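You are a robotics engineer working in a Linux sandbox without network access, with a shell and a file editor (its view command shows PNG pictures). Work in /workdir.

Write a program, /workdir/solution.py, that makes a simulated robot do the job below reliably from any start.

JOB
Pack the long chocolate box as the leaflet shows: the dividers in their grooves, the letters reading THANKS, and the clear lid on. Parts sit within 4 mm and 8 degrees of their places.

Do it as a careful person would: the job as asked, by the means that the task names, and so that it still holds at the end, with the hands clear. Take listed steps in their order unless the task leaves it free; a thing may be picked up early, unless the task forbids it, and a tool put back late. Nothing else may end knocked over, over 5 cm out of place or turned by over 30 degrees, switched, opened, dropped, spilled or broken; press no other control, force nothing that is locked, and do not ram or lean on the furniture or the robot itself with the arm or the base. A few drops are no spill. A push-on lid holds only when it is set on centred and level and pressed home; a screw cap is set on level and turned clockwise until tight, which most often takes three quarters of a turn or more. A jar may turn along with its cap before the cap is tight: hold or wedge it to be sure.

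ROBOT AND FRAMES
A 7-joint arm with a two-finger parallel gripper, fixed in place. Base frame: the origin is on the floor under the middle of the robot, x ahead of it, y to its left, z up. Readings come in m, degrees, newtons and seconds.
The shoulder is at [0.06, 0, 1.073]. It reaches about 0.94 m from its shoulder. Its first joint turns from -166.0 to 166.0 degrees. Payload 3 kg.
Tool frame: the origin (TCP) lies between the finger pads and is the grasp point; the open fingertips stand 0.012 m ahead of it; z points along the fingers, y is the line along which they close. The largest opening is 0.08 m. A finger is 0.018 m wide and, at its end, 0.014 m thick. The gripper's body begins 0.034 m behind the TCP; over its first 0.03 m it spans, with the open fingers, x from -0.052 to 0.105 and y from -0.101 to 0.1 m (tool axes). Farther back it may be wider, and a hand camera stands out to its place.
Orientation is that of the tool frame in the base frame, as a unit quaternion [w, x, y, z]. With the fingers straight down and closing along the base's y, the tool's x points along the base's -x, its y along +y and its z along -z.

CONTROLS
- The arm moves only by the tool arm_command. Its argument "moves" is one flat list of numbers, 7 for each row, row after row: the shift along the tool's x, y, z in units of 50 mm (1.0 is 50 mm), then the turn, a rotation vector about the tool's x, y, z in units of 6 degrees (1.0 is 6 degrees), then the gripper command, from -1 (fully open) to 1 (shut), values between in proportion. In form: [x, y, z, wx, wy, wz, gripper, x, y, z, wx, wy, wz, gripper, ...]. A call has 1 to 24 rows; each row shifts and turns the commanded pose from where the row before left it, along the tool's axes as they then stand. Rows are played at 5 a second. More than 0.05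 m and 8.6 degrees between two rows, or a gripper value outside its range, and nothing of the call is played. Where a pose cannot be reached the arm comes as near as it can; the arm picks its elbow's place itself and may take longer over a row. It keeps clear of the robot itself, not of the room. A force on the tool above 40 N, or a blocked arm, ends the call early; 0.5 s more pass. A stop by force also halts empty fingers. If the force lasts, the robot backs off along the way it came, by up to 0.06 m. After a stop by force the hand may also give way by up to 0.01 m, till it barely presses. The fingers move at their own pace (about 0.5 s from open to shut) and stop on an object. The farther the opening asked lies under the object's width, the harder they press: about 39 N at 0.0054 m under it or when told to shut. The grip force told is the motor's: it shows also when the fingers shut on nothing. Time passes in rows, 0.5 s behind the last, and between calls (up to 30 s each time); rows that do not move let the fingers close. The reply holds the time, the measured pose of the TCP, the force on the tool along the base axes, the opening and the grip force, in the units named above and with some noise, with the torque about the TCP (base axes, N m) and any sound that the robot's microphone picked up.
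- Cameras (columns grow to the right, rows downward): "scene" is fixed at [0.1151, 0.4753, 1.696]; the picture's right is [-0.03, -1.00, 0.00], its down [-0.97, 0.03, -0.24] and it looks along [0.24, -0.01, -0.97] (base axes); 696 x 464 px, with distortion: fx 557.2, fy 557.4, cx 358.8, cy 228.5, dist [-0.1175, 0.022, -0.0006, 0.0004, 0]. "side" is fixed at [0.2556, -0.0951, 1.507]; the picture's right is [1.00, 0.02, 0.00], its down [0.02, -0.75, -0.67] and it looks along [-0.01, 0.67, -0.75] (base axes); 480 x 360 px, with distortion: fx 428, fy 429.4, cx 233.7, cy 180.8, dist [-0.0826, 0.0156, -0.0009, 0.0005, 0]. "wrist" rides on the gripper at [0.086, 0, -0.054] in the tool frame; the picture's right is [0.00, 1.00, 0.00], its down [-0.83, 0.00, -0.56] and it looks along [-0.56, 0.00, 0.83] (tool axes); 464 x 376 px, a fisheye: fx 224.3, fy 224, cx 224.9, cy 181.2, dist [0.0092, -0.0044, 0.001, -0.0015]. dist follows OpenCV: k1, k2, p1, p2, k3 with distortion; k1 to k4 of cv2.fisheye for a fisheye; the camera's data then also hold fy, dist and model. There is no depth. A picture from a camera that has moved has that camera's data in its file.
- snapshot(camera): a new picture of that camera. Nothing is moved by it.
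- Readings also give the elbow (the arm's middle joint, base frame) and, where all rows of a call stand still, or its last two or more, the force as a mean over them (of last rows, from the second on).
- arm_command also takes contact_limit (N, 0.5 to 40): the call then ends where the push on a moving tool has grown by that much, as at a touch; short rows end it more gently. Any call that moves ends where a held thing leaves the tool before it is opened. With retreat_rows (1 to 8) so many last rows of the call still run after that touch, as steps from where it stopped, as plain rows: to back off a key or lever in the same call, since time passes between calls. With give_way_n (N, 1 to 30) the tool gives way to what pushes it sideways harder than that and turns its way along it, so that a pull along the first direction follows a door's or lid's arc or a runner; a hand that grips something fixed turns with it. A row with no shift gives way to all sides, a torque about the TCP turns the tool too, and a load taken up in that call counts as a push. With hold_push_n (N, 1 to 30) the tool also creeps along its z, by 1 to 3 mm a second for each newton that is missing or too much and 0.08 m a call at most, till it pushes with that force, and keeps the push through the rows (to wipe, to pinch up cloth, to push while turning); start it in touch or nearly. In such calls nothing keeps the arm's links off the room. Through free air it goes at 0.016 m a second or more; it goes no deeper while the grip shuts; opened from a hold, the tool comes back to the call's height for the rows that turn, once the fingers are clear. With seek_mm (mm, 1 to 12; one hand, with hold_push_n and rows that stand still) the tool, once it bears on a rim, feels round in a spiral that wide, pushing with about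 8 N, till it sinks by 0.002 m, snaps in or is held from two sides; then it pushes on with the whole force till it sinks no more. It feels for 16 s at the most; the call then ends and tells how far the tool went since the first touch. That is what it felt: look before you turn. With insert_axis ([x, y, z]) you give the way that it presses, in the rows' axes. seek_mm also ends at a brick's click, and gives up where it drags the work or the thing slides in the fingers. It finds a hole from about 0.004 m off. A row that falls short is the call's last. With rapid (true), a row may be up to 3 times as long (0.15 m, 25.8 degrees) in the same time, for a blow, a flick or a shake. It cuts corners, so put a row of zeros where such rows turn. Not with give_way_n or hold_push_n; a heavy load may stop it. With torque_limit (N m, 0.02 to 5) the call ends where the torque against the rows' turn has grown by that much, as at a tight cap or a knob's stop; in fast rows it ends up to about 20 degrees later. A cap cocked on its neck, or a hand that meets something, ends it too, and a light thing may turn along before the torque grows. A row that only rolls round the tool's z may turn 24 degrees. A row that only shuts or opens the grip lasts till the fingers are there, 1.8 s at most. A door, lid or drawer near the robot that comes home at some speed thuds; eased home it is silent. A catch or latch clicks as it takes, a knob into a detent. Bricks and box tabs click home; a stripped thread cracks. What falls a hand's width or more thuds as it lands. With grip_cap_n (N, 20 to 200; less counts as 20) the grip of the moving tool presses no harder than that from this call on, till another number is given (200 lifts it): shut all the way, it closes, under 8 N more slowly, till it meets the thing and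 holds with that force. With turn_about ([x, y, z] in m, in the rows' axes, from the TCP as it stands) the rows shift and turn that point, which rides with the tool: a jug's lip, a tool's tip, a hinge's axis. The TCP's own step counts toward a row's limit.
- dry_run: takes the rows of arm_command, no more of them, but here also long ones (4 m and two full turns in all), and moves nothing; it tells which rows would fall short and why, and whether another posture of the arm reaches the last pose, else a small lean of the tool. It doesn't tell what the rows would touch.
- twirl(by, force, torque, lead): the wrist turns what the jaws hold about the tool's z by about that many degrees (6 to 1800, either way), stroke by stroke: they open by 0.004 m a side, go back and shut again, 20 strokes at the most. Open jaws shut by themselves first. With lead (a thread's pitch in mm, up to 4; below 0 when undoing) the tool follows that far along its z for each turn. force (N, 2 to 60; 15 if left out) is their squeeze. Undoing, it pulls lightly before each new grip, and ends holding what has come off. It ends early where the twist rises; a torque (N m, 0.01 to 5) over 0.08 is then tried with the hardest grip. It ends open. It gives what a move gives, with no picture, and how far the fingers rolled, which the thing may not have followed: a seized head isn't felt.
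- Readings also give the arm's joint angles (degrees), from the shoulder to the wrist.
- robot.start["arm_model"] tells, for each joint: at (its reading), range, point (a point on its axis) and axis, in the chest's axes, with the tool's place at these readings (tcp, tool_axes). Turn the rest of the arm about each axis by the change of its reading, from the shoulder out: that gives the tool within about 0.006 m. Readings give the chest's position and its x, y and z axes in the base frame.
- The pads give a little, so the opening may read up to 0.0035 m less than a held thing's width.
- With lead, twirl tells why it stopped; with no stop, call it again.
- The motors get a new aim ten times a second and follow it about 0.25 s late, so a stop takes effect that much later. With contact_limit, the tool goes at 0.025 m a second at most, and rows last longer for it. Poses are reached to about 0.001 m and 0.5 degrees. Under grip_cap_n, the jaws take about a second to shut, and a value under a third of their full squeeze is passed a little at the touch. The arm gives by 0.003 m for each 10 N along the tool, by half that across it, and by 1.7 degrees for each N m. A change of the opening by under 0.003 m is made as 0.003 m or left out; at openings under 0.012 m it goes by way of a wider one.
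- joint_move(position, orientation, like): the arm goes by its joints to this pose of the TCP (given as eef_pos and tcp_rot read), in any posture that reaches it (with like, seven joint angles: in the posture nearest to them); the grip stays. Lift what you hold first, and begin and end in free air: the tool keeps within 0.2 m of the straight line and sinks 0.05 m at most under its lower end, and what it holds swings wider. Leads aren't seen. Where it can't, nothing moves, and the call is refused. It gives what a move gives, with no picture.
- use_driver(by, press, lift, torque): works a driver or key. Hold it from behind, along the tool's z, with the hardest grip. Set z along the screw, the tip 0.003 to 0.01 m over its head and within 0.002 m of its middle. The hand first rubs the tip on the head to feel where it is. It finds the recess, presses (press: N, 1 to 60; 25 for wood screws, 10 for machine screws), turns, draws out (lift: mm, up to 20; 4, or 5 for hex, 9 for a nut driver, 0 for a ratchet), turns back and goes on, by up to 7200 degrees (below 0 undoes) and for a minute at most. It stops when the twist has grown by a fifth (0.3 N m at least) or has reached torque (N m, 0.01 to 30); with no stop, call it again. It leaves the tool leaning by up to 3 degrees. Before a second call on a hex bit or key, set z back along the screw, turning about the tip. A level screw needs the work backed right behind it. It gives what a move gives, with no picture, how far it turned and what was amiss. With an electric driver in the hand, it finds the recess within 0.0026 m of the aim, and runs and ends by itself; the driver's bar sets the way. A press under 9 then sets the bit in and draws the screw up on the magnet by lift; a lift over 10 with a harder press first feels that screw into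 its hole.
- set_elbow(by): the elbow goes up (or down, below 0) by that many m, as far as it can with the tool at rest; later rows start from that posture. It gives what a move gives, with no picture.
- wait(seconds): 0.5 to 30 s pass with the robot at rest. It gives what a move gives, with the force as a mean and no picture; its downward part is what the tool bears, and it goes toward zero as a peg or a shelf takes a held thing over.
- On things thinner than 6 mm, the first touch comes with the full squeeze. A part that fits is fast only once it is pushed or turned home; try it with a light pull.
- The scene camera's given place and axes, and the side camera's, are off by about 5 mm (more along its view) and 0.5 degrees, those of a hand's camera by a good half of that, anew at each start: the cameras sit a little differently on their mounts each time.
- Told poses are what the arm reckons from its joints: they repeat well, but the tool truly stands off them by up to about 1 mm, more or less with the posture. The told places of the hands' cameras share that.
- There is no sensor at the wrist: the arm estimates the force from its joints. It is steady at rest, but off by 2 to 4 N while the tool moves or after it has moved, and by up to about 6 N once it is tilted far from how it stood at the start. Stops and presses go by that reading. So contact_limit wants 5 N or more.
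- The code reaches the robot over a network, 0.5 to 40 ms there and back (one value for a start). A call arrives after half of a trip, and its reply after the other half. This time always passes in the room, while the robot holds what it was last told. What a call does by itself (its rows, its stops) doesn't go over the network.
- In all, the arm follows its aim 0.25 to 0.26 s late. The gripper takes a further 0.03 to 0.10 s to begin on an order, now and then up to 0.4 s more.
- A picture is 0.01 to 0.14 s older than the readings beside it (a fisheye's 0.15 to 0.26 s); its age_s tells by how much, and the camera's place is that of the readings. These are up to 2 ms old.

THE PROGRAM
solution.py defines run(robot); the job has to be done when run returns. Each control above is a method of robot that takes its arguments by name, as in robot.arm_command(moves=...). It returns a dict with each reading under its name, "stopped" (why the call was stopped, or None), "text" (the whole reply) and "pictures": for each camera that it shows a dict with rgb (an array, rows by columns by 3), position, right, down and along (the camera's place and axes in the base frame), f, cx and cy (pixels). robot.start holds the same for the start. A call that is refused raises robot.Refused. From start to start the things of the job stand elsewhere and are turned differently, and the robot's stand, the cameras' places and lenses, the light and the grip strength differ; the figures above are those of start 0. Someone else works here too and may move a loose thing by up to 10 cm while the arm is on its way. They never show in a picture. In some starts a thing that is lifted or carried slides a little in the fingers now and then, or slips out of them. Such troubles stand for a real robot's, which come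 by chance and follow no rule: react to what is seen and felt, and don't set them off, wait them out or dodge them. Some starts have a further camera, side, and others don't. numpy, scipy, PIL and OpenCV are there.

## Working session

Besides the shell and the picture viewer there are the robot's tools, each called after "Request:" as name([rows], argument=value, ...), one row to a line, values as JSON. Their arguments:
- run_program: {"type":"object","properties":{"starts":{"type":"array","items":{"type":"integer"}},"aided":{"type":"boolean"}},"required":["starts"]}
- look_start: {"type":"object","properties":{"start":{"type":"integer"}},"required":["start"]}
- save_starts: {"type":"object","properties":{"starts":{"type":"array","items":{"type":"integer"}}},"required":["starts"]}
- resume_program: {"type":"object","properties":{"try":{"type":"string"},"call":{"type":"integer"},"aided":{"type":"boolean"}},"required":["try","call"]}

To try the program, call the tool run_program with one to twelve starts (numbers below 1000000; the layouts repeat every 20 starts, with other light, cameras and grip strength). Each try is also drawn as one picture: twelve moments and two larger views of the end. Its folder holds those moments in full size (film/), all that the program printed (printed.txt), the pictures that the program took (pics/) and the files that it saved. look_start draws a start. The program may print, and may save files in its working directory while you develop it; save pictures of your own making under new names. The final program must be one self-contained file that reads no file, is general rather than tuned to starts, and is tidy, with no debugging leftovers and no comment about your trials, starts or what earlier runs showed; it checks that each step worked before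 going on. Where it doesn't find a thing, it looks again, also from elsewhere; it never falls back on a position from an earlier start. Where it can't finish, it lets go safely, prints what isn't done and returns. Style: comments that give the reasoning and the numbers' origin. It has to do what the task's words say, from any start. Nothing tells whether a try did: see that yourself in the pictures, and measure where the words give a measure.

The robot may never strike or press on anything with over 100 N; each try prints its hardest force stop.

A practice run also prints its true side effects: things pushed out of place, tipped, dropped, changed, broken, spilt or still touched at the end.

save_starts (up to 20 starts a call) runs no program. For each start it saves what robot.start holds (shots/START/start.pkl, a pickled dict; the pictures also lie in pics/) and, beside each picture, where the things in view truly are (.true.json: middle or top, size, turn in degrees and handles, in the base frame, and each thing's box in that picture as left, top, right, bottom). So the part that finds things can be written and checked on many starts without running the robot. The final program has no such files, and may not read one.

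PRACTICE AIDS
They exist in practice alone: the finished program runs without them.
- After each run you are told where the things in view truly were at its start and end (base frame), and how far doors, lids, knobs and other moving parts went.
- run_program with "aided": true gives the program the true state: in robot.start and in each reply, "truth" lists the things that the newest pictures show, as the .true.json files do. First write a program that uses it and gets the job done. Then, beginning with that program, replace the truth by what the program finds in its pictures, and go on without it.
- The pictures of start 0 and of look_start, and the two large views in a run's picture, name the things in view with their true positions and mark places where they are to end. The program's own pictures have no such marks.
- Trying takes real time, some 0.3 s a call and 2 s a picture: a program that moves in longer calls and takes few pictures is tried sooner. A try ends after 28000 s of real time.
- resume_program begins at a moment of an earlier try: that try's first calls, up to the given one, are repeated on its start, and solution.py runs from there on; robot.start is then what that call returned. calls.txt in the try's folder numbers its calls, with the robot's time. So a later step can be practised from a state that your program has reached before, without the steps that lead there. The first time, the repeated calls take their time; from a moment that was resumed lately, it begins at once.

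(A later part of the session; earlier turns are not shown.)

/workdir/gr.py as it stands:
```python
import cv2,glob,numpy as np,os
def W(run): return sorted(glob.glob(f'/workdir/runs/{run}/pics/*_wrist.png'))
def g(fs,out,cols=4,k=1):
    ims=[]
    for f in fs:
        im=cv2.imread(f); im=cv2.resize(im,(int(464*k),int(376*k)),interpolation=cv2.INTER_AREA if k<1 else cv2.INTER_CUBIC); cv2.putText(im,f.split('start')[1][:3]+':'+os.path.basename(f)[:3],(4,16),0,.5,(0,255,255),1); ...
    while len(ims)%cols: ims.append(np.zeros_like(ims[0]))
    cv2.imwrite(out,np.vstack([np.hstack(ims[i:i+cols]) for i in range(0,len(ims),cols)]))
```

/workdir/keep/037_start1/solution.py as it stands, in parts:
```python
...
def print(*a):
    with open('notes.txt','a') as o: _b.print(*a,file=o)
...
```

Request:
run_program(starts=[589,609,578,598,580,581,582,583,584,585,586,587], aided=false)

```text
start 589: the program ran to its end; ended at 486 s after 401 calls; force stops 0; side effects: none; picture: runs/096_start589/film.png
truly, at the start (base frame, m): long chocolate box middle [0.254, 0.562, 0.729], turned -51.0 degrees; card divider middle [0.021, 0.622, 0.743], turned -61.0 degrees; card divider middle [0.052, 0.639, 0.743], turned -61.0 degrees; card divider middle [0.084, 0.656, 0.743], turned -61.0 degrees; card divider middle [0.115, 0.674, 0.743], turned -61.0 degrees; card divider middle [0.147, 0.691, 0.743], turned -61.0 degrees; pink letter chocolate middle [0.631, 0.562, 0.732], turned 58.0 degrees; yellow letter chocolate middle [0.15, 0.459, 0.732], turned -134.0 degrees; green letter chocolate middle [0.484, 0.472, 0.74], turned 132.0 degrees; blue letter chocolate middle [0.277, 0.319, 0.732], turned 69.0 degrees; orange letter chocolate middle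 [0.231, 0.389, 0.732], turned 27.0 degrees; purple letter chocolate middle [0.441, 0.443, 0.74], turned 95.0 degrees; clear chocolate box lid middle [0.315, 0.629, 0.736], turned -40.0 degrees; divider rack middle [0.084, 0.656, 0.729], turned -61.0 degrees; setting board middle [0.452, 0.378, 0.724], turned -52.0 degrees
truly, at the end (base frame, m): long chocolate box middle [0.257, 0.562, 0.729], turned -51.0 degrees; card divider middle [0.212, 0.617, 0.737], turned -141.0 degrees; card divider middle [0.235, 0.589, 0.737], turned -141.0 degrees; card divider middle [0.28, 0.535, 0.737], turned -141.0 degrees; card divider middle [0.303, 0.507, 0.737], turned -141.0 degrees; pink letter chocolate middle [0.2, 0.631, 0.736], turned -51.0 degrees; yellow letter chocolate middle [0.223, 0.603, 0.736], turned -51.0 degrees; green letter chocolate middle [0.246, 0.576, 0.736], turned -50.0 degrees; blue letter chocolate middle [0.269, 0.547, 0.736], turned 130.0 degrees; orange letter chocolate middle [0.291, 0.521, 0.736], turned -51.0 degrees; purple letter chocolate middle [0.313, 0.494, 0.736], turned 129.0 degrees; clear chocolate box lid middle [0.257, 0.562, 0.74], turned -50.0 degrees; divider rack middle [0.08, 0.656, 0.729], turned -62.0 degrees; setting board middle [0.452, 0.378, 0.724], turned -52.0 degrees; chocolate leaflet middle [0.406, 0.767, 0.853], turned -49.0 degrees
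truly, parts that move: top small-parts cabinet drawer slides from 0 (shut) to 315 (open) mm: 0 at the start, 0 to 0 on the way, 0 at the end
The box is packed.

start 609: the program ran to its end; ended at 492 s after 400 calls; force stops 0; side effects: none; picture: runs/096_start609/film.png
truly, at the start (base frame, m): long chocolate box middle [0.254, 0.562, 0.729], turned -51.0 degrees; card divider middle [0.021, 0.622, 0.743], turned -61.0 degrees; card divider middle [0.052, 0.639, 0.743], turned -61.0 degrees; card divider middle [0.084, 0.656, 0.743], turned -61.0 degrees; card divider middle [0.115, 0.674, 0.743], turned -61.0 degrees; card divider middle [0.147, 0.691, 0.743], turned -61.0 degrees; pink letter chocolate middle [0.631, 0.562, 0.732], turned 58.0 degrees; yellow letter chocolate middle [0.15, 0.459, 0.732], turned -134.0 degrees; green letter chocolate middle [0.484, 0.472, 0.74], turned 132.0 degrees; blue letter chocolate middle [0.277, 0.319, 0.732], turned 69.0 degrees; orange letter chocolate middle [0.231, 0.389, 0.732], turned 27.0 degrees; purple letter chocolate middle [0.441, 0.443, 0.74], turned 95.0 degrees; clear chocolate box lid middle [0.315, 0.629, 0.736], turned -40.0 degrees; setting board middle [0.452, 0.378, 0.724], turned -52.0 degrees; chocolate leaflet middle [0.406, 0.767, 0.853], turned -49.0 degrees; divider rack middle [0.084, 0.656, 0.729], turned -61.0 degrees
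truly, at the end (base frame, m): long chocolate box middle [0.262, 0.565, 0.729], turned -50.0 degrees; card divider middle [0.216, 0.62, 0.737], turned -140.0 degrees; card divider middle [0.239, 0.593, 0.737], turned -140.0 degrees; card divider middle [0.262, 0.566, 0.737], turned -140.0 degrees; card divider middle [0.285, 0.538, 0.737], turned -140.0 degrees; card divider middle [0.307, 0.511, 0.737], turned -140.0 degrees; pink letter chocolate middle [0.204, 0.633, 0.736], turned -50.0 degrees; yellow letter chocolate middle [0.227, 0.606, 0.736], turned -50.0 degrees; green letter chocolate middle [0.251, 0.578, 0.736], turned -50.0 degrees; blue letter chocolate middle [0.273, 0.551, 0.736], turned 130.0 degrees; orange letter chocolate middle [0.296, 0.524, 0.736], turned -50.0 degrees; purple letter chocolate middle [0.318, 0.497, 0.736], turned 130.0 degrees; clear chocolate box lid middle [0.261, 0.566, 0.74], turned -50.0 degrees; divider rack middle [0.084, 0.657, 0.729], turned -61.0 degrees; chocolate leaflet middle [0.406, 0.767, 0.853], turned -49.0 degrees; setting board middle [0.452, 0.378, 0.724], turned -52.0 degrees
truly, parts that move: top small-parts cabinet drawer slides from 0 (shut) to 315 (open) mm: 0 at the start, 0 to 0 on the way, 0 at the end
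The box is packed.

start 578: the program ran to its end; ended at 503 s after 413 calls; force stops 0; side effects: none; picture: runs/096_start578/film.png
truly, at the start (base frame, m): long chocolate box middle [0.331, 0.426, 0.729], turned -160.0 degrees; card divider middle [0.135, 0.627, 0.743], turned -33.0 degrees; card divider middle [0.155, 0.657, 0.743], turned -33.0 degrees; card divider middle [0.175, 0.688, 0.743], turned -33.0 degrees; card divider middle [0.194, 0.718, 0.743], turned -33.0 degrees; card divider middle [0.214, 0.748, 0.743], turned -33.0 degrees; pink letter chocolate middle [0.253, 0.291, 0.732], turned -20.0 degrees; yellow letter chocolate middle [0.63, 0.448, 0.732], turned 160.0 degrees; green letter chocolate middle [0.368, 0.217, 0.732], turned -112.0 degrees; blue letter chocolate middle [0.191, 0.46, 0.732], turned 106.0 degrees; orange letter chocolate middle [0.593, 0.409, 0.732], turned -129.0 degrees; purple letter chocolate middle [0.476, 0.231, 0.737], turned -44.0 degrees; clear chocolate box lid middle [0.407, 0.576, 0.736], turned -45.0 degrees; setting board middle [0.467, 0.332, 0.724], turned -45.0 degrees; chocolate leaflet middle [0.503, 0.686, 0.853], turned -47.0 degrees; divider rack middle [0.175, 0.688, 0.729], turned -33.0 degrees
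truly, at the end (base frame, m): long chocolate box middle [0.333, 0.428, 0.729], turned -160.0 degrees; card divider middle [0.266, 0.404, 0.737], turned -70.0 degrees; card divider middle [0.299, 0.415, 0.737], turned -70.0 degrees; card divider middle [0.333, 0.428, 0.737], turned -70.0 degrees; card divider middle [0.366, 0.44, 0.737], turned -70.0 degrees; card divider middle [0.4, 0.452, 0.737], turned -70.0 degrees; pink letter chocolate middle [0.249, 0.397, 0.736], turned 20.0 degrees; yellow letter chocolate middle [0.283, 0.409, 0.736], turned 20.0 degrees; green letter chocolate middle [0.316, 0.422, 0.736], turned 20.0 degrees; blue letter chocolate middle [0.349, 0.433, 0.736], turned 20.0 degrees; orange letter chocolate middle [0.382, 0.446, 0.736], turned 20.0 degrees; purple letter chocolate middle [0.416, 0.458, 0.736], turned 19.0 degrees; clear chocolate box lid middle [0.333, 0.427, 0.74], turned 20.0 degrees; setting board middle [0.467, 0.332, 0.724], turned -45.0 degrees; divider rack middle [0.174, 0.686, 0.729], turned -32.0 degrees; chocolate leaflet middle [0.503, 0.686, 0.853], turned -47.0 degrees
Trouble: the leaflet is not to be seen.
The box is packed.

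start 598: the program ran to its end; ended at 465 s after 381 calls; force stops 0; side effects: none; picture: runs/096_start598/film.png
truly, at the start (base frame, m): long chocolate box middle [0.331, 0.426, 0.729], turned -160.0 degrees; card divider middle [0.135, 0.627, 0.743], turned -33.0 degrees; card divider middle [0.155, 0.657, 0.743], turned -33.0 degrees; card divider middle [0.175, 0.688, 0.743], turned -33.0 degrees; card divider middle [0.194, 0.718, 0.743], turned -33.0 degrees; card divider middle [0.214, 0.748, 0.743], turned -33.0 degrees; pink letter chocolate middle [0.253, 0.291, 0.732], turned -20.0 degrees; yellow letter chocolate middle [0.63, 0.448, 0.732], turned 160.0 degrees; green letter chocolate middle [0.368, 0.217, 0.732], turned -112.0 degrees; blue letter chocolate middle [0.191, 0.46, 0.732], turned 106.0 degrees; orange letter chocolate middle [0.593, 0.409, 0.732], turned -129.0 degrees; purple letter chocolate middle [0.476, 0.231, 0.737], turned -44.0 degrees; clear chocolate box lid middle [0.407, 0.576, 0.736], turned -45.0 degrees; setting board middle [0.467, 0.332, 0.724], turned -45.0 degrees; chocolate leaflet middle [0.503, 0.686, 0.853], turned -47.0 degrees; divider rack middle [0.175, 0.688, 0.729], turned -33.0 degrees
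truly, at the end (base frame, m): long chocolate box middle [0.334, 0.427, 0.729], turned -160.0 degrees; card divider middle [0.267, 0.403, 0.737], turned -69.0 degrees; card divider middle [0.3, 0.415, 0.737], turned -70.0 degrees; card divider middle [0.334, 0.427, 0.737], turned -70.0 degrees; card divider middle [0.367, 0.44, 0.737], turned -70.0 degrees; card divider middle [0.4, 0.452, 0.737], turned -70.0 degrees; pink letter chocolate middle [0.251, 0.397, 0.736], turned 19.0 degrees; yellow letter chocolate middle [0.283, 0.409, 0.736], turned 20.0 degrees; green letter chocolate middle [0.317, 0.422, 0.736], turned 20.0 degrees; blue letter chocolate middle [0.349, 0.433, 0.736], turned 20.0 degrees; orange letter chocolate middle [0.383, 0.446, 0.736], turned 20.0 degrees; purple letter chocolate middle [0.418, 0.459, 0.736], turned 20.0 degrees; clear chocolate box lid middle [0.333, 0.427, 0.74], turned 21.0 degrees; setting board middle [0.467, 0.332, 0.724], turned -45.0 degrees; divider rack middle [0.175, 0.685, 0.729], turned -32.0 degrees; chocolate leaflet middle [0.503, 0.686, 0.853], turned -47.0 degrees
The box is packed.

start 580: the program ran to its end; ended at 583 s after 452 calls; force stops 0; side effects: none; picture: runs/096_start580/film.png
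truly, at the start (base frame, m): long chocolate box middle [0.326, 0.519, 0.729], turned -64.0 degrees; card divider middle [0.198, 0.667, 0.743], turned -55.0 degrees; card divider middle [0.228, 0.687, 0.743], turned -55.0 degrees; card divider middle [0.257, 0.708, 0.743], turned -55.0 degrees; card divider middle [0.287, 0.728, 0.743], turned -55.0 degrees; card divider middle [0.316, 0.749, 0.743], turned -55.0 degrees; pink letter chocolate middle [0.316, 0.373, 0.732], turned 110.0 degrees; yellow letter chocolate middle [0.376, 0.279, 0.732], turned 66.0 degrees; green letter chocolate middle [0.336, 0.316, 0.732], turned 141.0 degrees; blue letter chocolate middle [0.167, 0.514, 0.732], turned 32.0 degrees; orange letter chocolate middle [0.463, 0.32, 0.74], turned 57.0 degrees; purple letter chocolate middle [0.57, 0.499, 0.732], turned -90.0 degrees; clear chocolate box lid middle [0.433, 0.598, 0.736], turned -39.0 degrees; peach wrapping sheet middle [-0.279, 0.562, 0.62], its own corners [[-0.456, 0.562, 0.62], [-0.279, 0.385, 0.62], [-0.103, 0.562, 0.62], [-0.279, 0.739, 0.62]], 100% lying open; divider rack middle [0.257, 0.708, 0.729], turned -55.0 degrees
truly, at the end (base frame, m): long chocolate box middle [0.325, 0.517, 0.729], turned -62.0 degrees; card divider middle [0.292, 0.58, 0.737], turned 28.0 degrees; card divider middle [0.309, 0.549, 0.737], turned -152.0 degrees; card divider middle [0.325, 0.517, 0.737], turned -152.0 degrees; card divider middle [0.342, 0.486, 0.737], turned -152.0 degrees; card divider middle [0.359, 0.454, 0.737], turned -152.0 degrees; pink letter chocolate middle [0.283, 0.596, 0.736], turned -62.0 degrees; yellow letter chocolate middle [0.301, 0.564, 0.736], turned 118.0 degrees; green letter chocolate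 middle [0.317, 0.533, 0.736], turned -62.0 degrees; blue letter chocolate middle [0.333, 0.501, 0.736], turned -62.0 degrees; orange letter chocolate middle [0.35, 0.47, 0.736], turned -63.0 degrees; purple letter chocolate middle [0.367, 0.438, 0.736], turned -62.0 degrees; clear chocolate box lid middle [0.325, 0.518, 0.74], turned -62.0 degrees; divider rack middle [0.257, 0.708, 0.729], turned -55.0 degrees; setting board middle [0.502, 0.368, 0.724], turned -45.0 degrees; chocolate leaflet middle [0.528, 0.737, 0.853], turned -46.0 degrees
truly, parts that move: top small-parts cabinet drawer slides from 0 (shut) to 315 (open) mm: 0 at the start, 0 to 0 on the way, 0 at the end
Trouble: the divider did not go in.
The box is packed.

start 581: the program ran to its end; ended at 439 s after 362 calls; force stops 0; side effects: none; picture: runs/096_start581/film.png
truly, at the start (base frame, m): long chocolate box middle [0.374, 0.546, 0.729], turned -46.0 degrees; card divider middle [0.146, 0.606, 0.743], turned -25.0 degrees; card divider middle [0.161, 0.639, 0.743], turned -25.0 degrees; card divider middle [0.177, 0.671, 0.743], turned -25.0 degrees; card divider middle [0.192, 0.704, 0.743], turned -25.0 degrees; card divider middle [0.207, 0.736, 0.743], turned -25.0 degrees; pink letter chocolate middle [0.549, 0.302, 0.737], turned 141.0 degrees; yellow letter chocolate middle [0.44, 0.615, 0.732], turned -50.0 degrees; green letter chocolate middle [0.331, 0.331, 0.732], turned -80.0 degrees; blue letter chocolate middle [0.26, 0.374, 0.732], turned 18.0 degrees; orange letter chocolate middle [0.482, 0.429, 0.74], turned 62.0 degrees; purple letter chocolate middle [0.531, 0.534, 0.732], turned -119.0 degrees; clear chocolate box lid middle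 [0.272, 0.478, 0.736], turned 134.0 degrees; setting board middle [0.501, 0.367, 0.724], turned -48.0 degrees; chocolate leaflet middle [0.541, 0.719, 0.853], turned -46.0 degrees; divider rack middle [0.177, 0.671, 0.729], turned -25.0 degrees
truly, at the end (base frame, m): long chocolate box middle [0.377, 0.545, 0.729], turned -46.0 degrees; card divider middle [0.327, 0.596, 0.737], turned -136.0 degrees; card divider middle [0.352, 0.57, 0.737], turned -136.0 degrees; card divider middle [0.377, 0.545, 0.737], turned -136.0 degrees; card divider middle [0.402, 0.519, 0.737], turned -136.0 degrees; card divider middle [0.427, 0.493, 0.737], turned -136.0 degrees; pink letter chocolate middle [0.316, 0.608, 0.736], turned -46.0 degrees; yellow letter chocolate middle [0.34, 0.582, 0.736], turned -45.0 degrees; green letter chocolate middle [0.365, 0.557, 0.736], turned -46.0 degrees; blue letter chocolate middle [0.39, 0.532, 0.736], turned -45.0 degrees; orange letter chocolate middle [0.414, 0.507, 0.736], turned -46.0 degrees; purple letter chocolate middle [0.439, 0.481, 0.736], turned -46.0 degrees; clear chocolate box lid middle [0.376, 0.545, 0.74], turned 134.0 degrees; setting board middle [0.501, 0.367, 0.724], turned -48.0 degrees; divider rack middle [0.176, 0.671, 0.729], turned -25.0 degrees; chocolate leaflet middle [0.541, 0.719, 0.853], turned -46.0 degrees
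truly, parts that move: top small-parts cabinet drawer slides from 0 (shut) to 315 (open) mm: 0 at the start, 0 to 0 on the way, 0 at the end
The box is packed.

start 582: the program ran to its end; ended at 573 s after 399 calls; force stops 0; side effects: none; picture: runs/096_start582/film.png
truly, at the start (base frame, m): long chocolate box middle [0.061, 0.703, 0.729], turned 57.0 degrees; card divider middle [0.105, 0.545, 0.743], turned -32.0 degrees; card divider middle [0.124, 0.576, 0.743], turned -32.0 degrees; card divider middle [0.144, 0.606, 0.743], turned -32.0 degrees; card divider middle [0.163, 0.637, 0.743], turned -32.0 degrees; card divider middle [0.182, 0.667, 0.743], turned -32.0 degrees; pink letter chocolate middle [0.232, 0.572, 0.732], turned 83.0 degrees; yellow letter chocolate middle [0.45, 0.281, 0.738], turned 99.0 degrees; green letter chocolate middle [0.312, 0.5, 0.732], turned 11.0 degrees; blue letter chocolate middle [0.268, 0.378, 0.732], turned -72.0 degrees; orange letter chocolate middle [0.231, 0.429, 0.732], turned 36.0 degrees; purple letter chocolate middle [0.547, 0.508, 0.732], turned -171.0 degrees; clear chocolate box lid middle [0.363, 0.622, 0.736], turned -42.0 degrees
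truly, at the end (base frame, m): long chocolate box middle [0.116, 0.711, 0.729], turned 55.0 degrees; card divider middle [0.157, 0.77, 0.737], turned -35.0 degrees; card divider middle [0.136, 0.741, 0.737], turned -35.0 degrees; card divider middle [0.116, 0.711, 0.737], turned -35.0 degrees; card divider middle [0.095, 0.682, 0.737], turned -35.0 degrees; card divider middle [0.075, 0.653, 0.737], turned -35.0 degrees; pink letter chocolate middle [0.167, 0.784, 0.736], turned -125.0 degrees; yellow letter chocolate middle [0.145, 0.755, 0.736], turned 56.0 degrees; green letter chocolate middle [0.126, 0.726, 0.736], turned -125.0 degrees; blue letter chocolate middle [0.105, 0.696, 0.736], turned -124.0 degrees; orange letter chocolate middle [0.086, 0.668, 0.736], turned -125.0 degrees; purple letter chocolate middle [0.065, 0.639, 0.736], turned -125.0 degrees; clear chocolate box lid middle [0.116, 0.711, 0.74], turned 55.0 degrees; divider rack middle [0.145, 0.606, 0.729], turned -31.0 degrees; chocolate leaflet middle [0.434, 0.758, 0.853], turned -46.0 degrees
truly, parts that move: top small-parts cabinet drawer slides from 0 (shut) to 315 (open) mm: 0 at the start, 0 to 0 on the way, 0 at the end
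Trouble: the box is not to be seen.
The box is packed.

start 583: the program ran to its end; ended at 507 s after 398 calls; force stops 0; side effects: none; picture: runs/096_start583/film.png
truly, at the start (base frame, m): long chocolate box middle [0.333, 0.165, 0.729], turned -87.0 degrees; card divider middle [0.279, 0.33, 0.743], turned -86.0 degrees; card divider middle [0.315, 0.332, 0.743], turned -86.0 degrees; card divider middle [0.351, 0.335, 0.743], turned -86.0 degrees; card divider middle [0.387, 0.337, 0.743], turned -86.0 degrees; card divider middle [0.423, 0.339, 0.743], turned -86.0 degrees; pink letter chocolate middle [0.396, -0.18, 0.736], turned 174.0 degrees; yellow letter chocolate middle [0.36, -0.017, 0.736], turned -90.0 degrees; green letter chocolate middle [0.424, 0.069, 0.732], turned -21.0 degrees; blue letter chocolate middle [0.456, 0.006, 0.732], turned -167.0 degrees; orange letter chocolate middle [0.291, -0.025, 0.732], turned -74.0 degrees; purple letter chocolate middle [0.262, 0.029, 0.732], turned 77.0 degrees; clear chocolate box lid middle [0.55, 0.151, 0.736], turned -87.0 degrees; setting board middle [0.43, -0.102, 0.724], turned -93.0 degrees; chocolate leaflet middle [0.699, 0.12, 0.853], turned -90.0 degrees
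truly, at the end (base frame, m): long chocolate box middle [0.345, 0.163, 0.729], turned -85.0 degrees; card divider middle [0.338, 0.234, 0.737], turned -175.0 degrees; card divider middle [0.341, 0.199, 0.737], turned -175.0 degrees; card divider middle [0.344, 0.163, 0.737], turned -175.0 degrees; card divider middle [0.347, 0.127, 0.737], turned -175.0 degrees; card divider middle [0.35, 0.092, 0.737], turned -175.0 degrees; pink letter chocolate middle [0.337, 0.252, 0.736], turned -84.0 degrees; yellow letter chocolate middle [0.34, 0.216, 0.736], turned -85.0 degrees; green letter chocolate middle [0.343, 0.18, 0.736], turned -85.0 degrees; blue letter chocolate middle [0.346, 0.146, 0.736], turned -85.0 degrees; orange letter chocolate middle [0.35, 0.11, 0.736], turned -86.0 degrees; purple letter chocolate middle [0.352, 0.075, 0.736], turned -85.0 degrees; clear chocolate box lid middle [0.344, 0.164, 0.74], turned -85.0 degrees; divider rack middle [0.351, 0.335, 0.729], turned -86.0 degrees; chocolate leaflet middle [0.699, 0.12, 0.853], turned -90.0 degrees; setting board middle [0.43, -0.102, 0.724], turned -93.0 degrees
truly, parts that move: top small-parts cabinet drawer slides from 0 (shut) to 315 (open) mm: 0 at the start, 0 to 0 on the way, 0 at the end
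The box is packed.

start 584: the program ran to its end; ended at 441 s after 377 calls; force stops 0; side effects: none; picture: runs/096_start584/film.png
truly, at the start (base frame, m): long chocolate box middle [0.419, 0.15, 0.729], turned -42.0 degrees; card divider middle [0.391, 0.325, 0.743], turned -92.0 degrees; card divider middle [0.427, 0.323, 0.743], turned -92.0 degrees; card divider middle [0.463, 0.322, 0.743], turned -92.0 degrees; card divider middle [0.499, 0.32, 0.743], turned -92.0 degrees; card divider middle [0.535, 0.319, 0.743], turned -92.0 degrees; pink letter chocolate middle [0.522, -0.033, 0.732], turned -86.0 degrees; yellow letter chocolate middle [0.396, -0.226, 0.737], turned 162.0 degrees; green letter chocolate middle [0.33, -0.177, 0.732], turned -90.0 degrees; blue letter chocolate middle [0.595, -0.068, 0.732], turned 64.0 degrees; orange letter chocolate middle [0.409, 0.013, 0.732], turned 148.0 degrees; purple letter chocolate middle [0.446, -0.111, 0.74], turned -152.0 degrees; clear chocolate box lid middle [0.589, 0.09, 0.736], turned -90.0 degrees; chocolate leaflet middle [0.745, 0.057, 0.853], turned -92.0 degrees; setting board middle [0.465, -0.145, 0.724], turned -90.0 degrees; divider rack middle [0.463, 0.322, 0.729], turned -92.0 degrees
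truly, at the end (base frame, m): long chocolate box middle [0.422, 0.152, 0.729], turned -42.0 degrees; card divider middle [0.369, 0.2, 0.737], turned -132.0 degrees; card divider middle [0.395, 0.176, 0.737], turned -132.0 degrees; card divider middle [0.421, 0.152, 0.737], turned -132.0 degrees; card divider middle [0.448, 0.128, 0.737], turned -132.0 degrees; card divider middle [0.475, 0.105, 0.737], turned -132.0 degrees; pink letter chocolate middle [0.355, 0.211, 0.736], turned -42.0 degrees; yellow letter chocolate middle [0.382, 0.188, 0.736], turned -41.0 degrees; green letter chocolate middle [0.408, 0.163, 0.736], turned -41.0 degrees; blue letter chocolate middle [0.435, 0.14, 0.736], turned 138.0 degrees; orange letter chocolate middle [0.461, 0.116, 0.736], turned -42.0 degrees; purple letter chocolate middle [0.487, 0.093, 0.736], turned -42.0 degrees; clear chocolate box lid middle [0.421, 0.152, 0.74], turned -42.0 degrees; divider rack middle [0.463, 0.322, 0.729], turned -92.0 degrees; chocolate leaflet middle [0.745, 0.057, 0.853], turned -92.0 degrees; setting board middle [0.465, -0.145, 0.724], turned -90.0 degrees
truly, parts that move: top small-parts cabinet drawer slides from 0 (shut) to 315 (open) mm: 0 at the start, 0 to 0 on the way, 0 at the end
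The box is packed.

start 585: the program ran to its end; ended at 661 s after 531 calls; force stops 0; side effects: none; picture: runs/096_start585/film.png
truly, at the start (base frame, m): long chocolate box middle [0.394, -0.182, 0.729], turned -65.0 degrees; card divider middle [0.523, -0.041, 0.743], turned -149.0 degrees; card divider middle [0.541, -0.072, 0.743], turned -149.0 degrees; card divider middle [0.56, -0.102, 0.743], turned -149.0 degrees; card divider middle [0.579, -0.133, 0.743], turned -149.0 degrees; card divider middle [0.598, -0.164, 0.743], turned -149.0 degrees; pink letter chocolate middle [0.151, -0.29, 0.732], turned -153.0 degrees; yellow letter chocolate middle [0.177, -0.229, 0.732], turned -4.0 degrees; green letter chocolate middle [0.271, -0.244, 0.732], turned 60.0 degrees; blue letter chocolate middle [0.38, -0.494, 0.732], turned -7.0 degrees; orange letter chocolate middle [0.217, -0.464, 0.736], turned -140.0 degrees; purple letter chocolate middle [0.394, -0.327, 0.732], turned 138.0 degrees; clear chocolate box lid middle [0.505, -0.32, 0.736], turned -131.0 degrees; setting board middle [0.256, -0.391, 0.724], turned -134.0 degrees; chocolate leaflet middle [0.618, -0.443, 0.853], turned -135.0 degrees
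truly, at the end (base frame, m): long chocolate box middle [0.399, -0.181, 0.729], turned -65.0 degrees; card divider middle [0.369, -0.117, 0.737], turned -155.0 degrees; card divider middle [0.384, -0.149, 0.737], turned -155.0 degrees; card divider middle [0.399, -0.181, 0.737], turned -155.0 degrees; card divider middle [0.414, -0.214, 0.737], turned -155.0 degrees; card divider middle [0.428, -0.246, 0.737], turned -156.0 degrees; pink letter chocolate middle [0.361, -0.101, 0.736], turned -66.0 degrees; yellow letter chocolate middle [0.376, -0.133, 0.736], turned 114.0 degrees; green letter chocolate middle [0.391, -0.166, 0.736], turned -66.0 degrees; blue letter chocolate middle [0.406, -0.198, 0.736], turned -65.0 degrees; orange letter chocolate middle [0.42, -0.23, 0.736], turned -64.0 degrees; purple letter chocolate middle [0.436, -0.262, 0.736], turned 114.0 degrees; clear chocolate box lid middle [0.398, -0.181, 0.74], turned -65.0 degrees; divider rack middle [0.56, -0.104, 0.729], turned -149.0 degrees; chocolate leaflet middle [0.618, -0.443, 0.853], turned -135.0 degrees; setting board middle [0.256, -0.391, 0.724], turned -134.0 degrees
truly, parts that move: top small-parts cabinet drawer slides from 0 (shut) to 315 (open) mm: 0 at the start, 0 to 0 on the way, 0 at the end
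Trouble: the divider did not show in its groove.
The box is packed.

start 586: the program ran to its end; ended at 469 s after 376 calls; force stops 0; side effects: none; picture: runs/096_start586/film.png
truly, at the start (base frame, m): long chocolate box middle [0.535, 0.12, 0.729], turned -90.0 degrees; card divider middle [0.437, 0.369, 0.743], turned -81.0 degrees; card divider middle [0.473, 0.375, 0.743], turned -81.0 degrees; card divider middle [0.509, 0.38, 0.743], turned -81.0 degrees; card divider middle [0.544, 0.385, 0.743], turned -81.0 degrees; card divider middle [0.58, 0.391, 0.743], turned -81.0 degrees; pink letter chocolate middle [0.368, -0.004, 0.732], turned -161.0 degrees; yellow letter chocolate middle [0.4, 0.124, 0.732], turned 81.0 degrees; green letter chocolate middle [0.664, -0.18, 0.736], turned -97.0 degrees; blue letter chocolate middle [0.388, 0.252, 0.732], turned -28.0 degrees; orange letter chocolate middle [0.508, -0.177, 0.735], turned 179.0 degrees; purple letter chocolate middle [0.456, 0.064, 0.732], turned -81.0 degrees; clear chocolate box lid middle [0.633, 0.149, 0.736], turned -76.0 degrees; setting board middle [0.576, -0.088, 0.724], turned -97.0 degrees; chocolate leaflet middle [0.799, 0.12, 0.853], turned -90.0 degrees
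truly, at the end (base frame, m): long chocolate box middle [0.539, 0.119, 0.729], turned -89.0 degrees; card divider middle [0.538, 0.19, 0.737], turned -179.0 degrees; card divider middle [0.539, 0.155, 0.737], turned -179.0 degrees; card divider middle [0.539, 0.119, 0.737], turned -179.0 degrees; card divider middle [0.539, 0.083, 0.737], turned -179.0 degrees; card divider middle [0.54, 0.047, 0.737], turned -179.0 degrees; pink letter chocolate middle [0.538, 0.207, 0.736], turned -89.0 degrees; yellow letter chocolate middle [0.539, 0.171, 0.736], turned 90.0 degrees; green letter chocolate middle [0.539, 0.137, 0.736], turned -89.0 degrees; blue letter chocolate middle [0.539, 0.102, 0.736], turned -90.0 degrees; orange letter chocolate middle [0.539, 0.066, 0.736], turned -90.0 degrees; purple letter chocolate middle [0.54, 0.03, 0.736], turned -90.0 degrees; clear chocolate box lid middle [0.538, 0.119, 0.74], turned -89.0 degrees; setting board middle [0.576, -0.088, 0.724], turned -97.0 degrees; divider rack middle [0.508, 0.38, 0.729], turned -82.0 degrees; chocolate leaflet middle [0.799, 0.12, 0.853], turned -90.0 degrees
truly, parts that move: top small-parts cabinet drawer slides from 0 (shut) to 315 (open) mm: 0 at the start, 0 to 0 on the way, 0 at the end
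The box is packed.

start 587: the program ran to its end; ended at 550 s after 429 calls; force stops 0; side effects: none; picture: runs/096_start587/film.png
truly, at the start (base frame, m): long chocolate box middle [0.355, 0.545, 0.729], turned -58.0 degrees; card divider middle [0.183, 0.682, 0.743], turned -58.0 degrees; card divider middle [0.213, 0.701, 0.743], turned -58.0 degrees; card divider middle [0.243, 0.72, 0.743], turned -58.0 degrees; card divider middle [0.274, 0.739, 0.743], turned -58.0 degrees; card divider middle [0.304, 0.759, 0.743], turned -58.0 degrees; pink letter chocolate middle [0.225, 0.43, 0.732], turned -144.0 degrees; yellow letter chocolate middle [0.535, 0.49, 0.732], turned 102.0 degrees; green letter chocolate middle [0.339, 0.428, 0.732], turned -175.0 degrees; blue letter chocolate middle [0.528, 0.334, 0.74], turned -166.0 degrees; orange letter chocolate middle [0.219, 0.518, 0.732], turned 149.0 degrees; purple letter chocolate middle [0.301, 0.385, 0.732], turned 110.0 degrees; clear chocolate box lid middle [0.434, 0.622, 0.736], turned -45.0 degrees; divider rack middle [0.243, 0.72, 0.729], turned -58.0 degrees
truly, at the end (base frame, m): long chocolate box middle [0.358, 0.544, 0.729], turned -58.0 degrees; card divider middle [0.32, 0.603, 0.737], turned -147.0 degrees; card divider middle [0.34, 0.574, 0.737], turned -148.0 degrees; card divider middle [0.378, 0.514, 0.737], turned -148.0 degrees; card divider middle [0.396, 0.483, 0.737], turned -148.0 degrees; pink letter chocolate middle [0.31, 0.618, 0.736], turned -58.0 degrees; yellow letter chocolate middle [0.329, 0.589, 0.736], turned 123.0 degrees; green letter chocolate middle [0.349, 0.559, 0.736], turned -57.0 degrees; blue letter chocolate middle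 [0.367, 0.529, 0.736], turned -57.0 degrees; orange letter chocolate middle [0.386, 0.499, 0.736], turned -58.0 degrees; purple letter chocolate middle [0.406, 0.469, 0.736], turned 123.0 degrees; clear chocolate box lid middle [0.358, 0.544, 0.74], turned -57.0 degrees; divider rack middle [0.241, 0.719, 0.729], turned -58.0 degrees; setting board middle [0.469, 0.322, 0.724], turned -40.0 degrees; chocolate leaflet middle [0.548, 0.721, 0.853], turned -45.0 degrees
Trouble: the divider did not go in.
The box is packed.
```

```bash
cd /workdir && python - <<'E'
from gr import *
S=[589,609,578,598,580,581,582,583,584,585,586,587]
g([W(f'096_start{s}')[-1] for s in S]+[W(f'096_start{s}')[-3] for s in (589,587)],'v/a.png',5,.62)
print([len(W(f'096_start{s}')) for s in S])
g(W('096_start585')[8:68],'v/b.png',10,.42)
E
cmp solution.py runs/096_start587/solution.py && echo identical
```

```text
[83, 83, 91, 81, 91, 77, 83, 83, 80, 131, 80, 88]
identical
```

View /workdir/v/a.png

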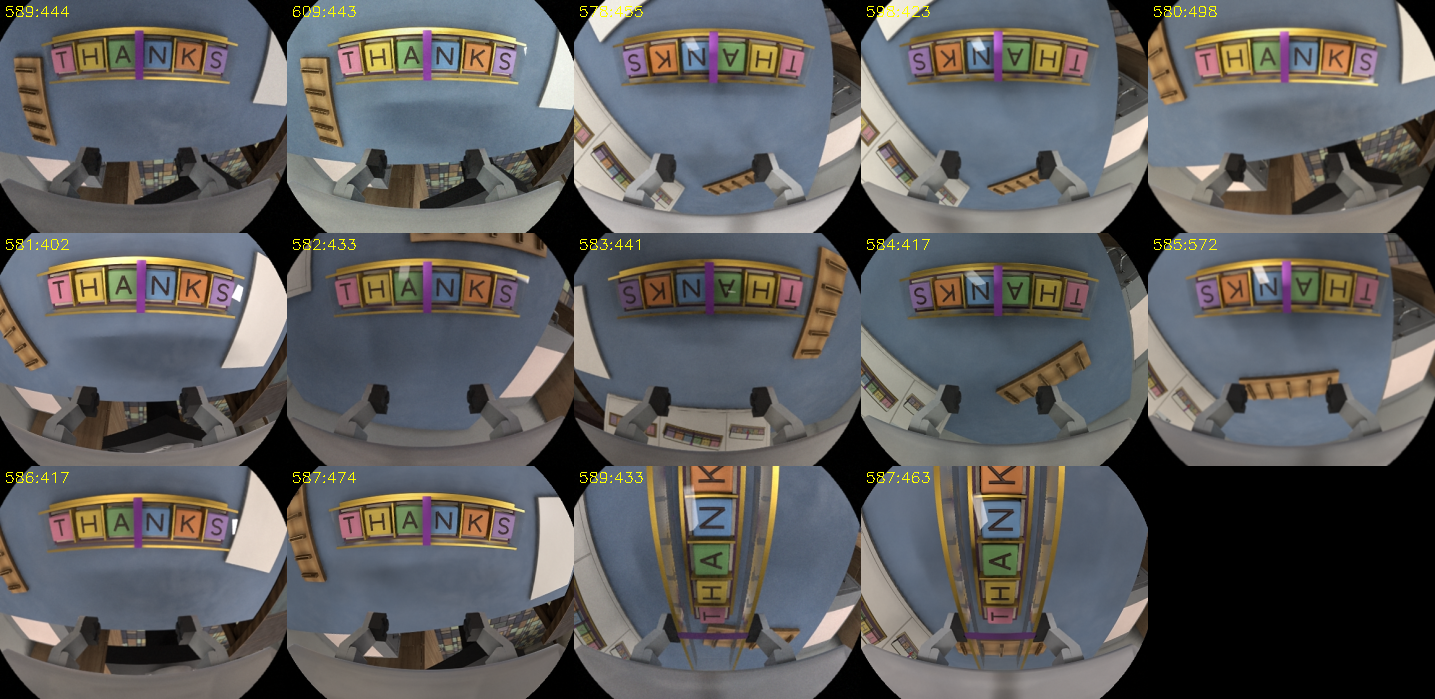

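View /workdir/v/b.png

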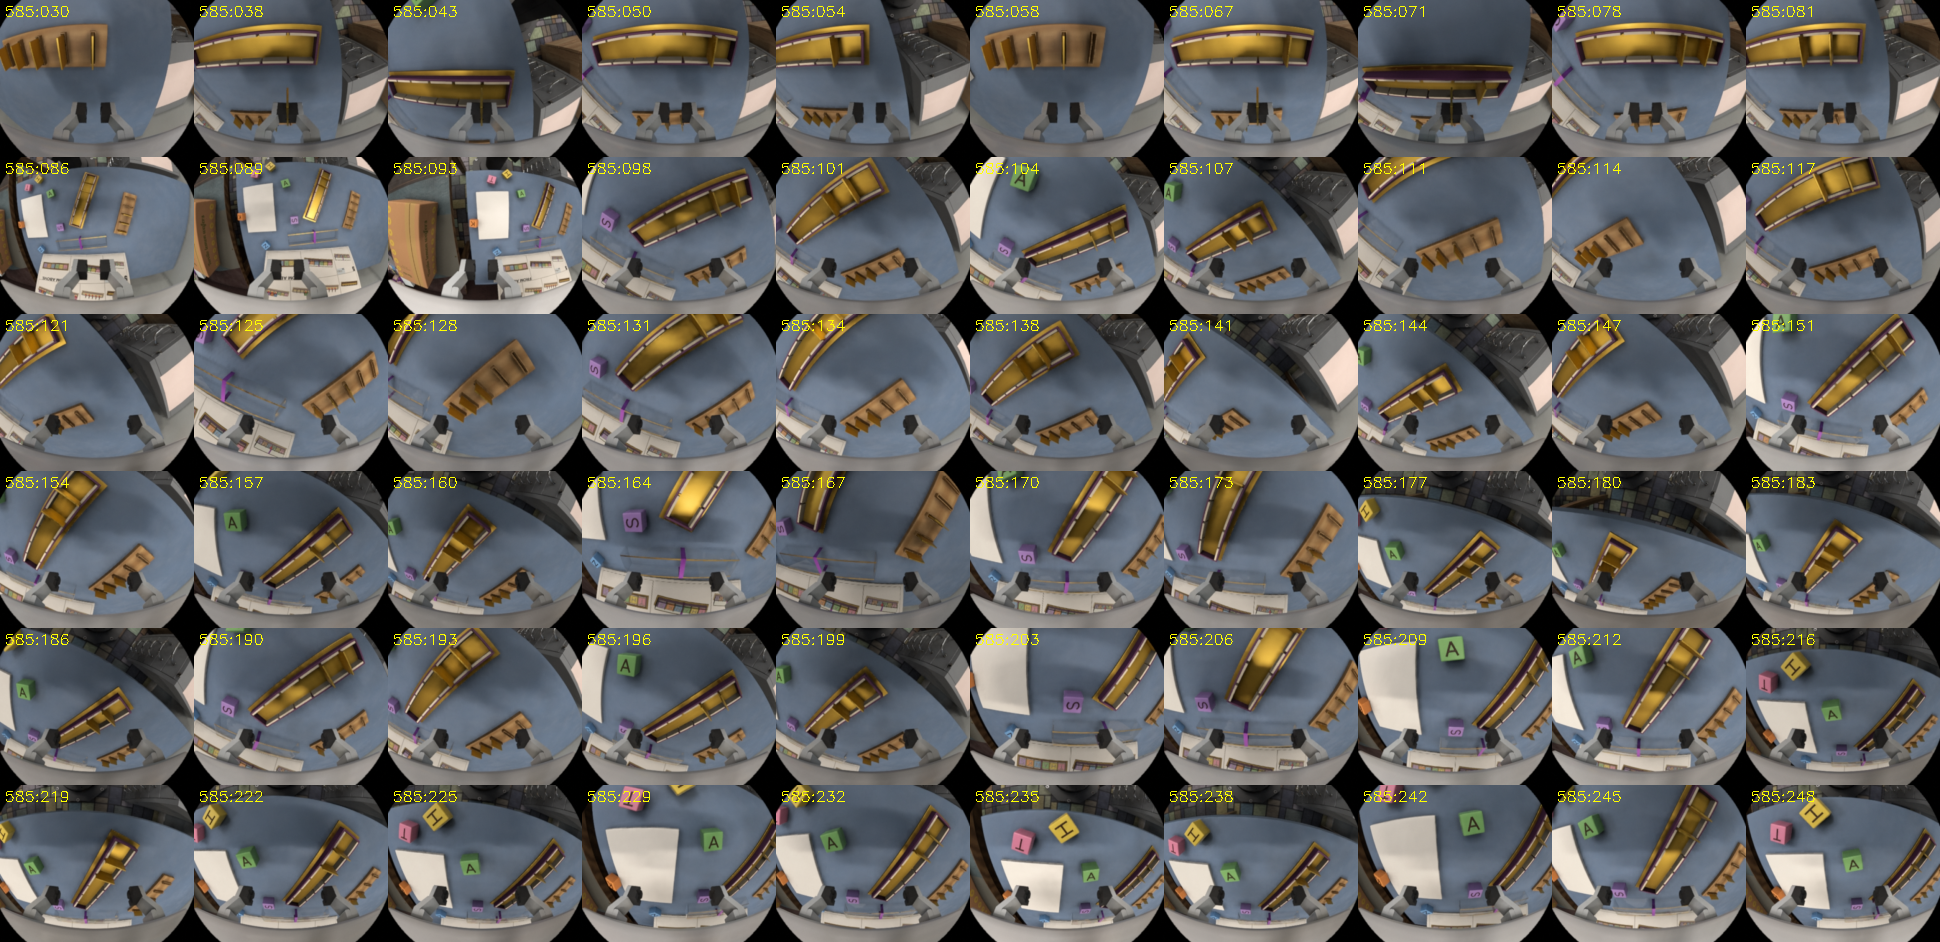

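```bash
cd /workdir && python - <<'E'
from gr import *
g(W('096_start585')[68:78]+W('096_start580')[7:27]+W('096_start582')[4:24]+W('096_start587')[7:37],'v/b.png',10,.42)
E
```

```text
(no output)
```

View /workdir/v/b.png

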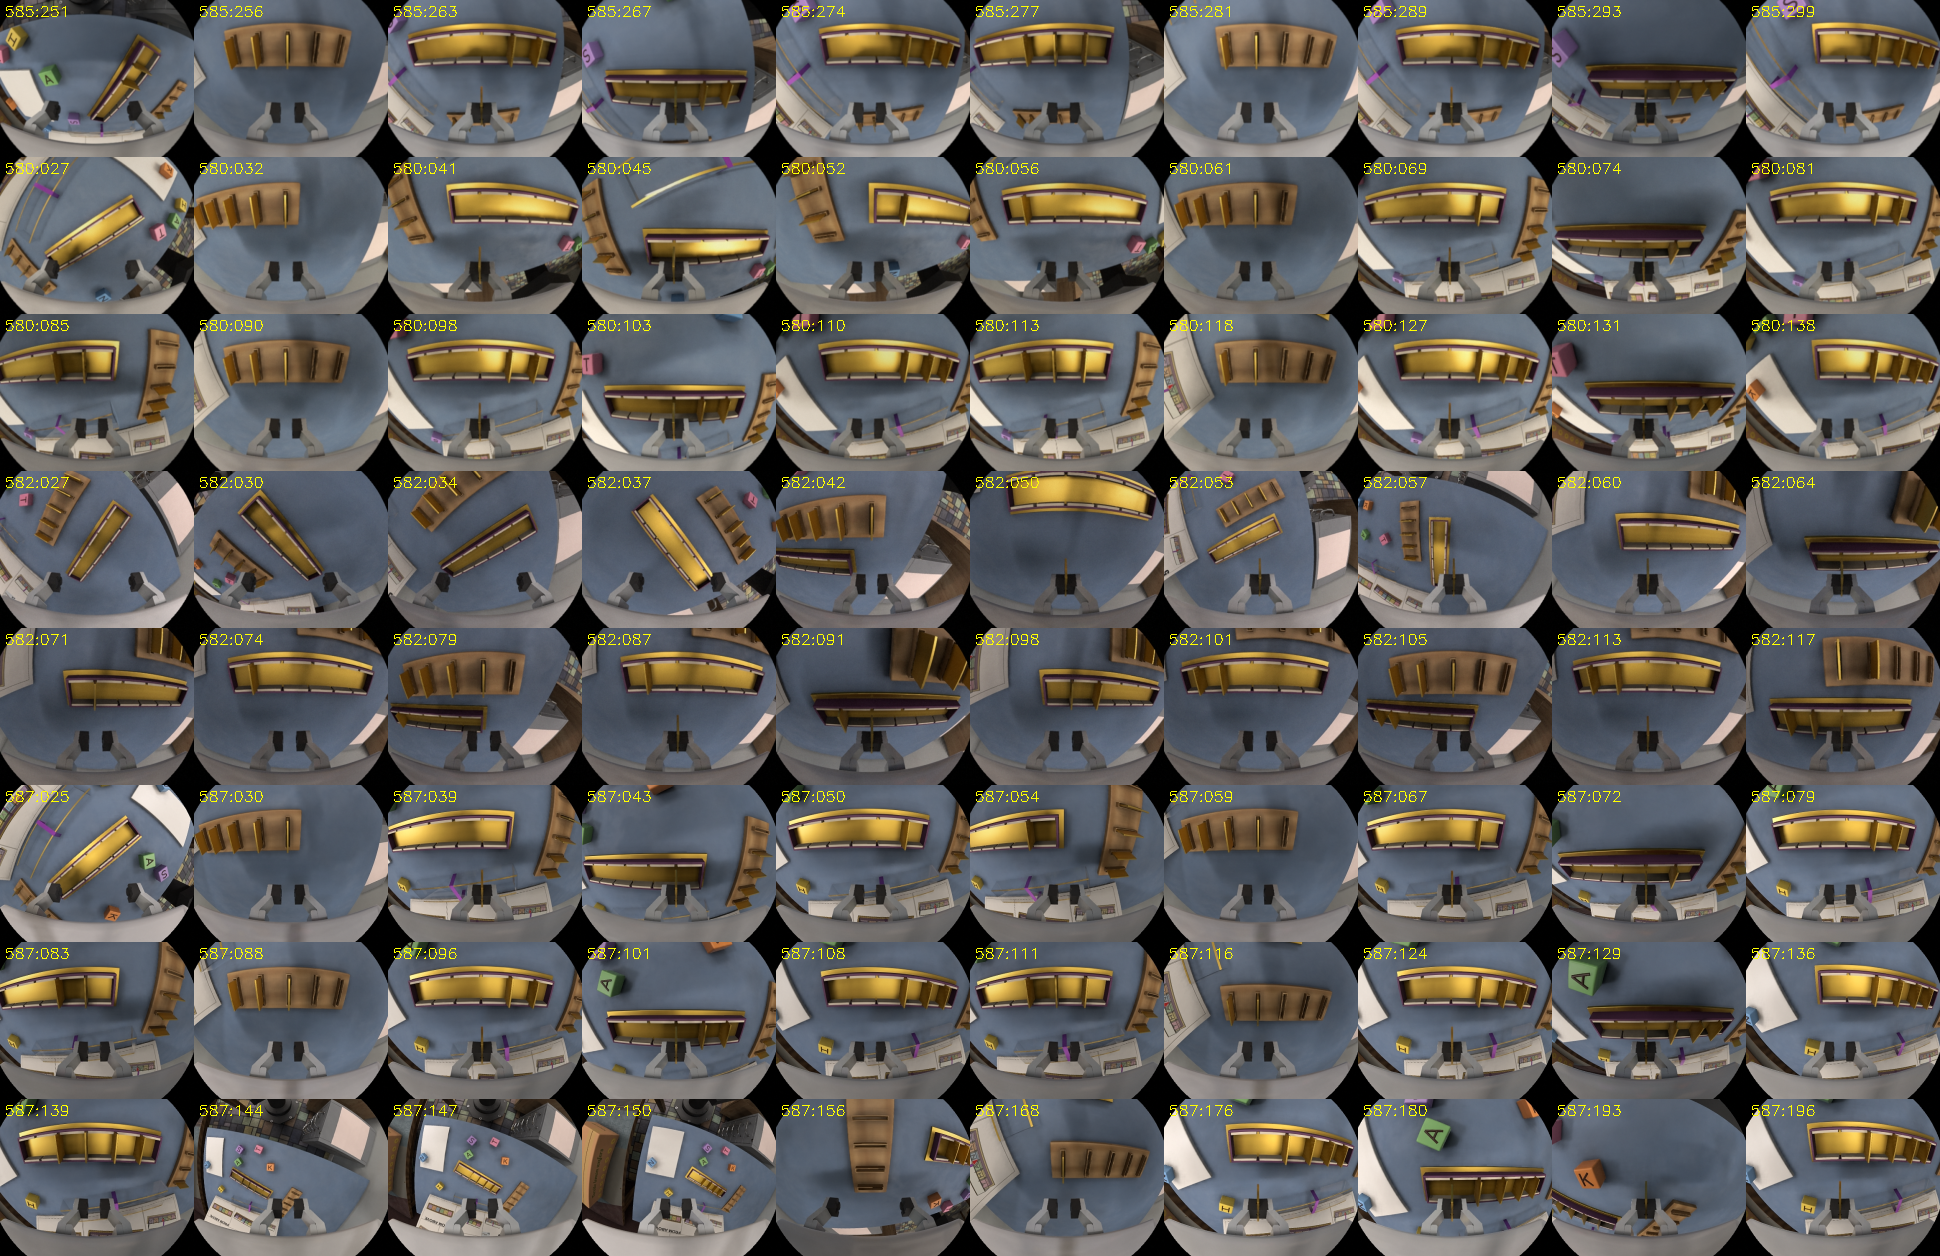

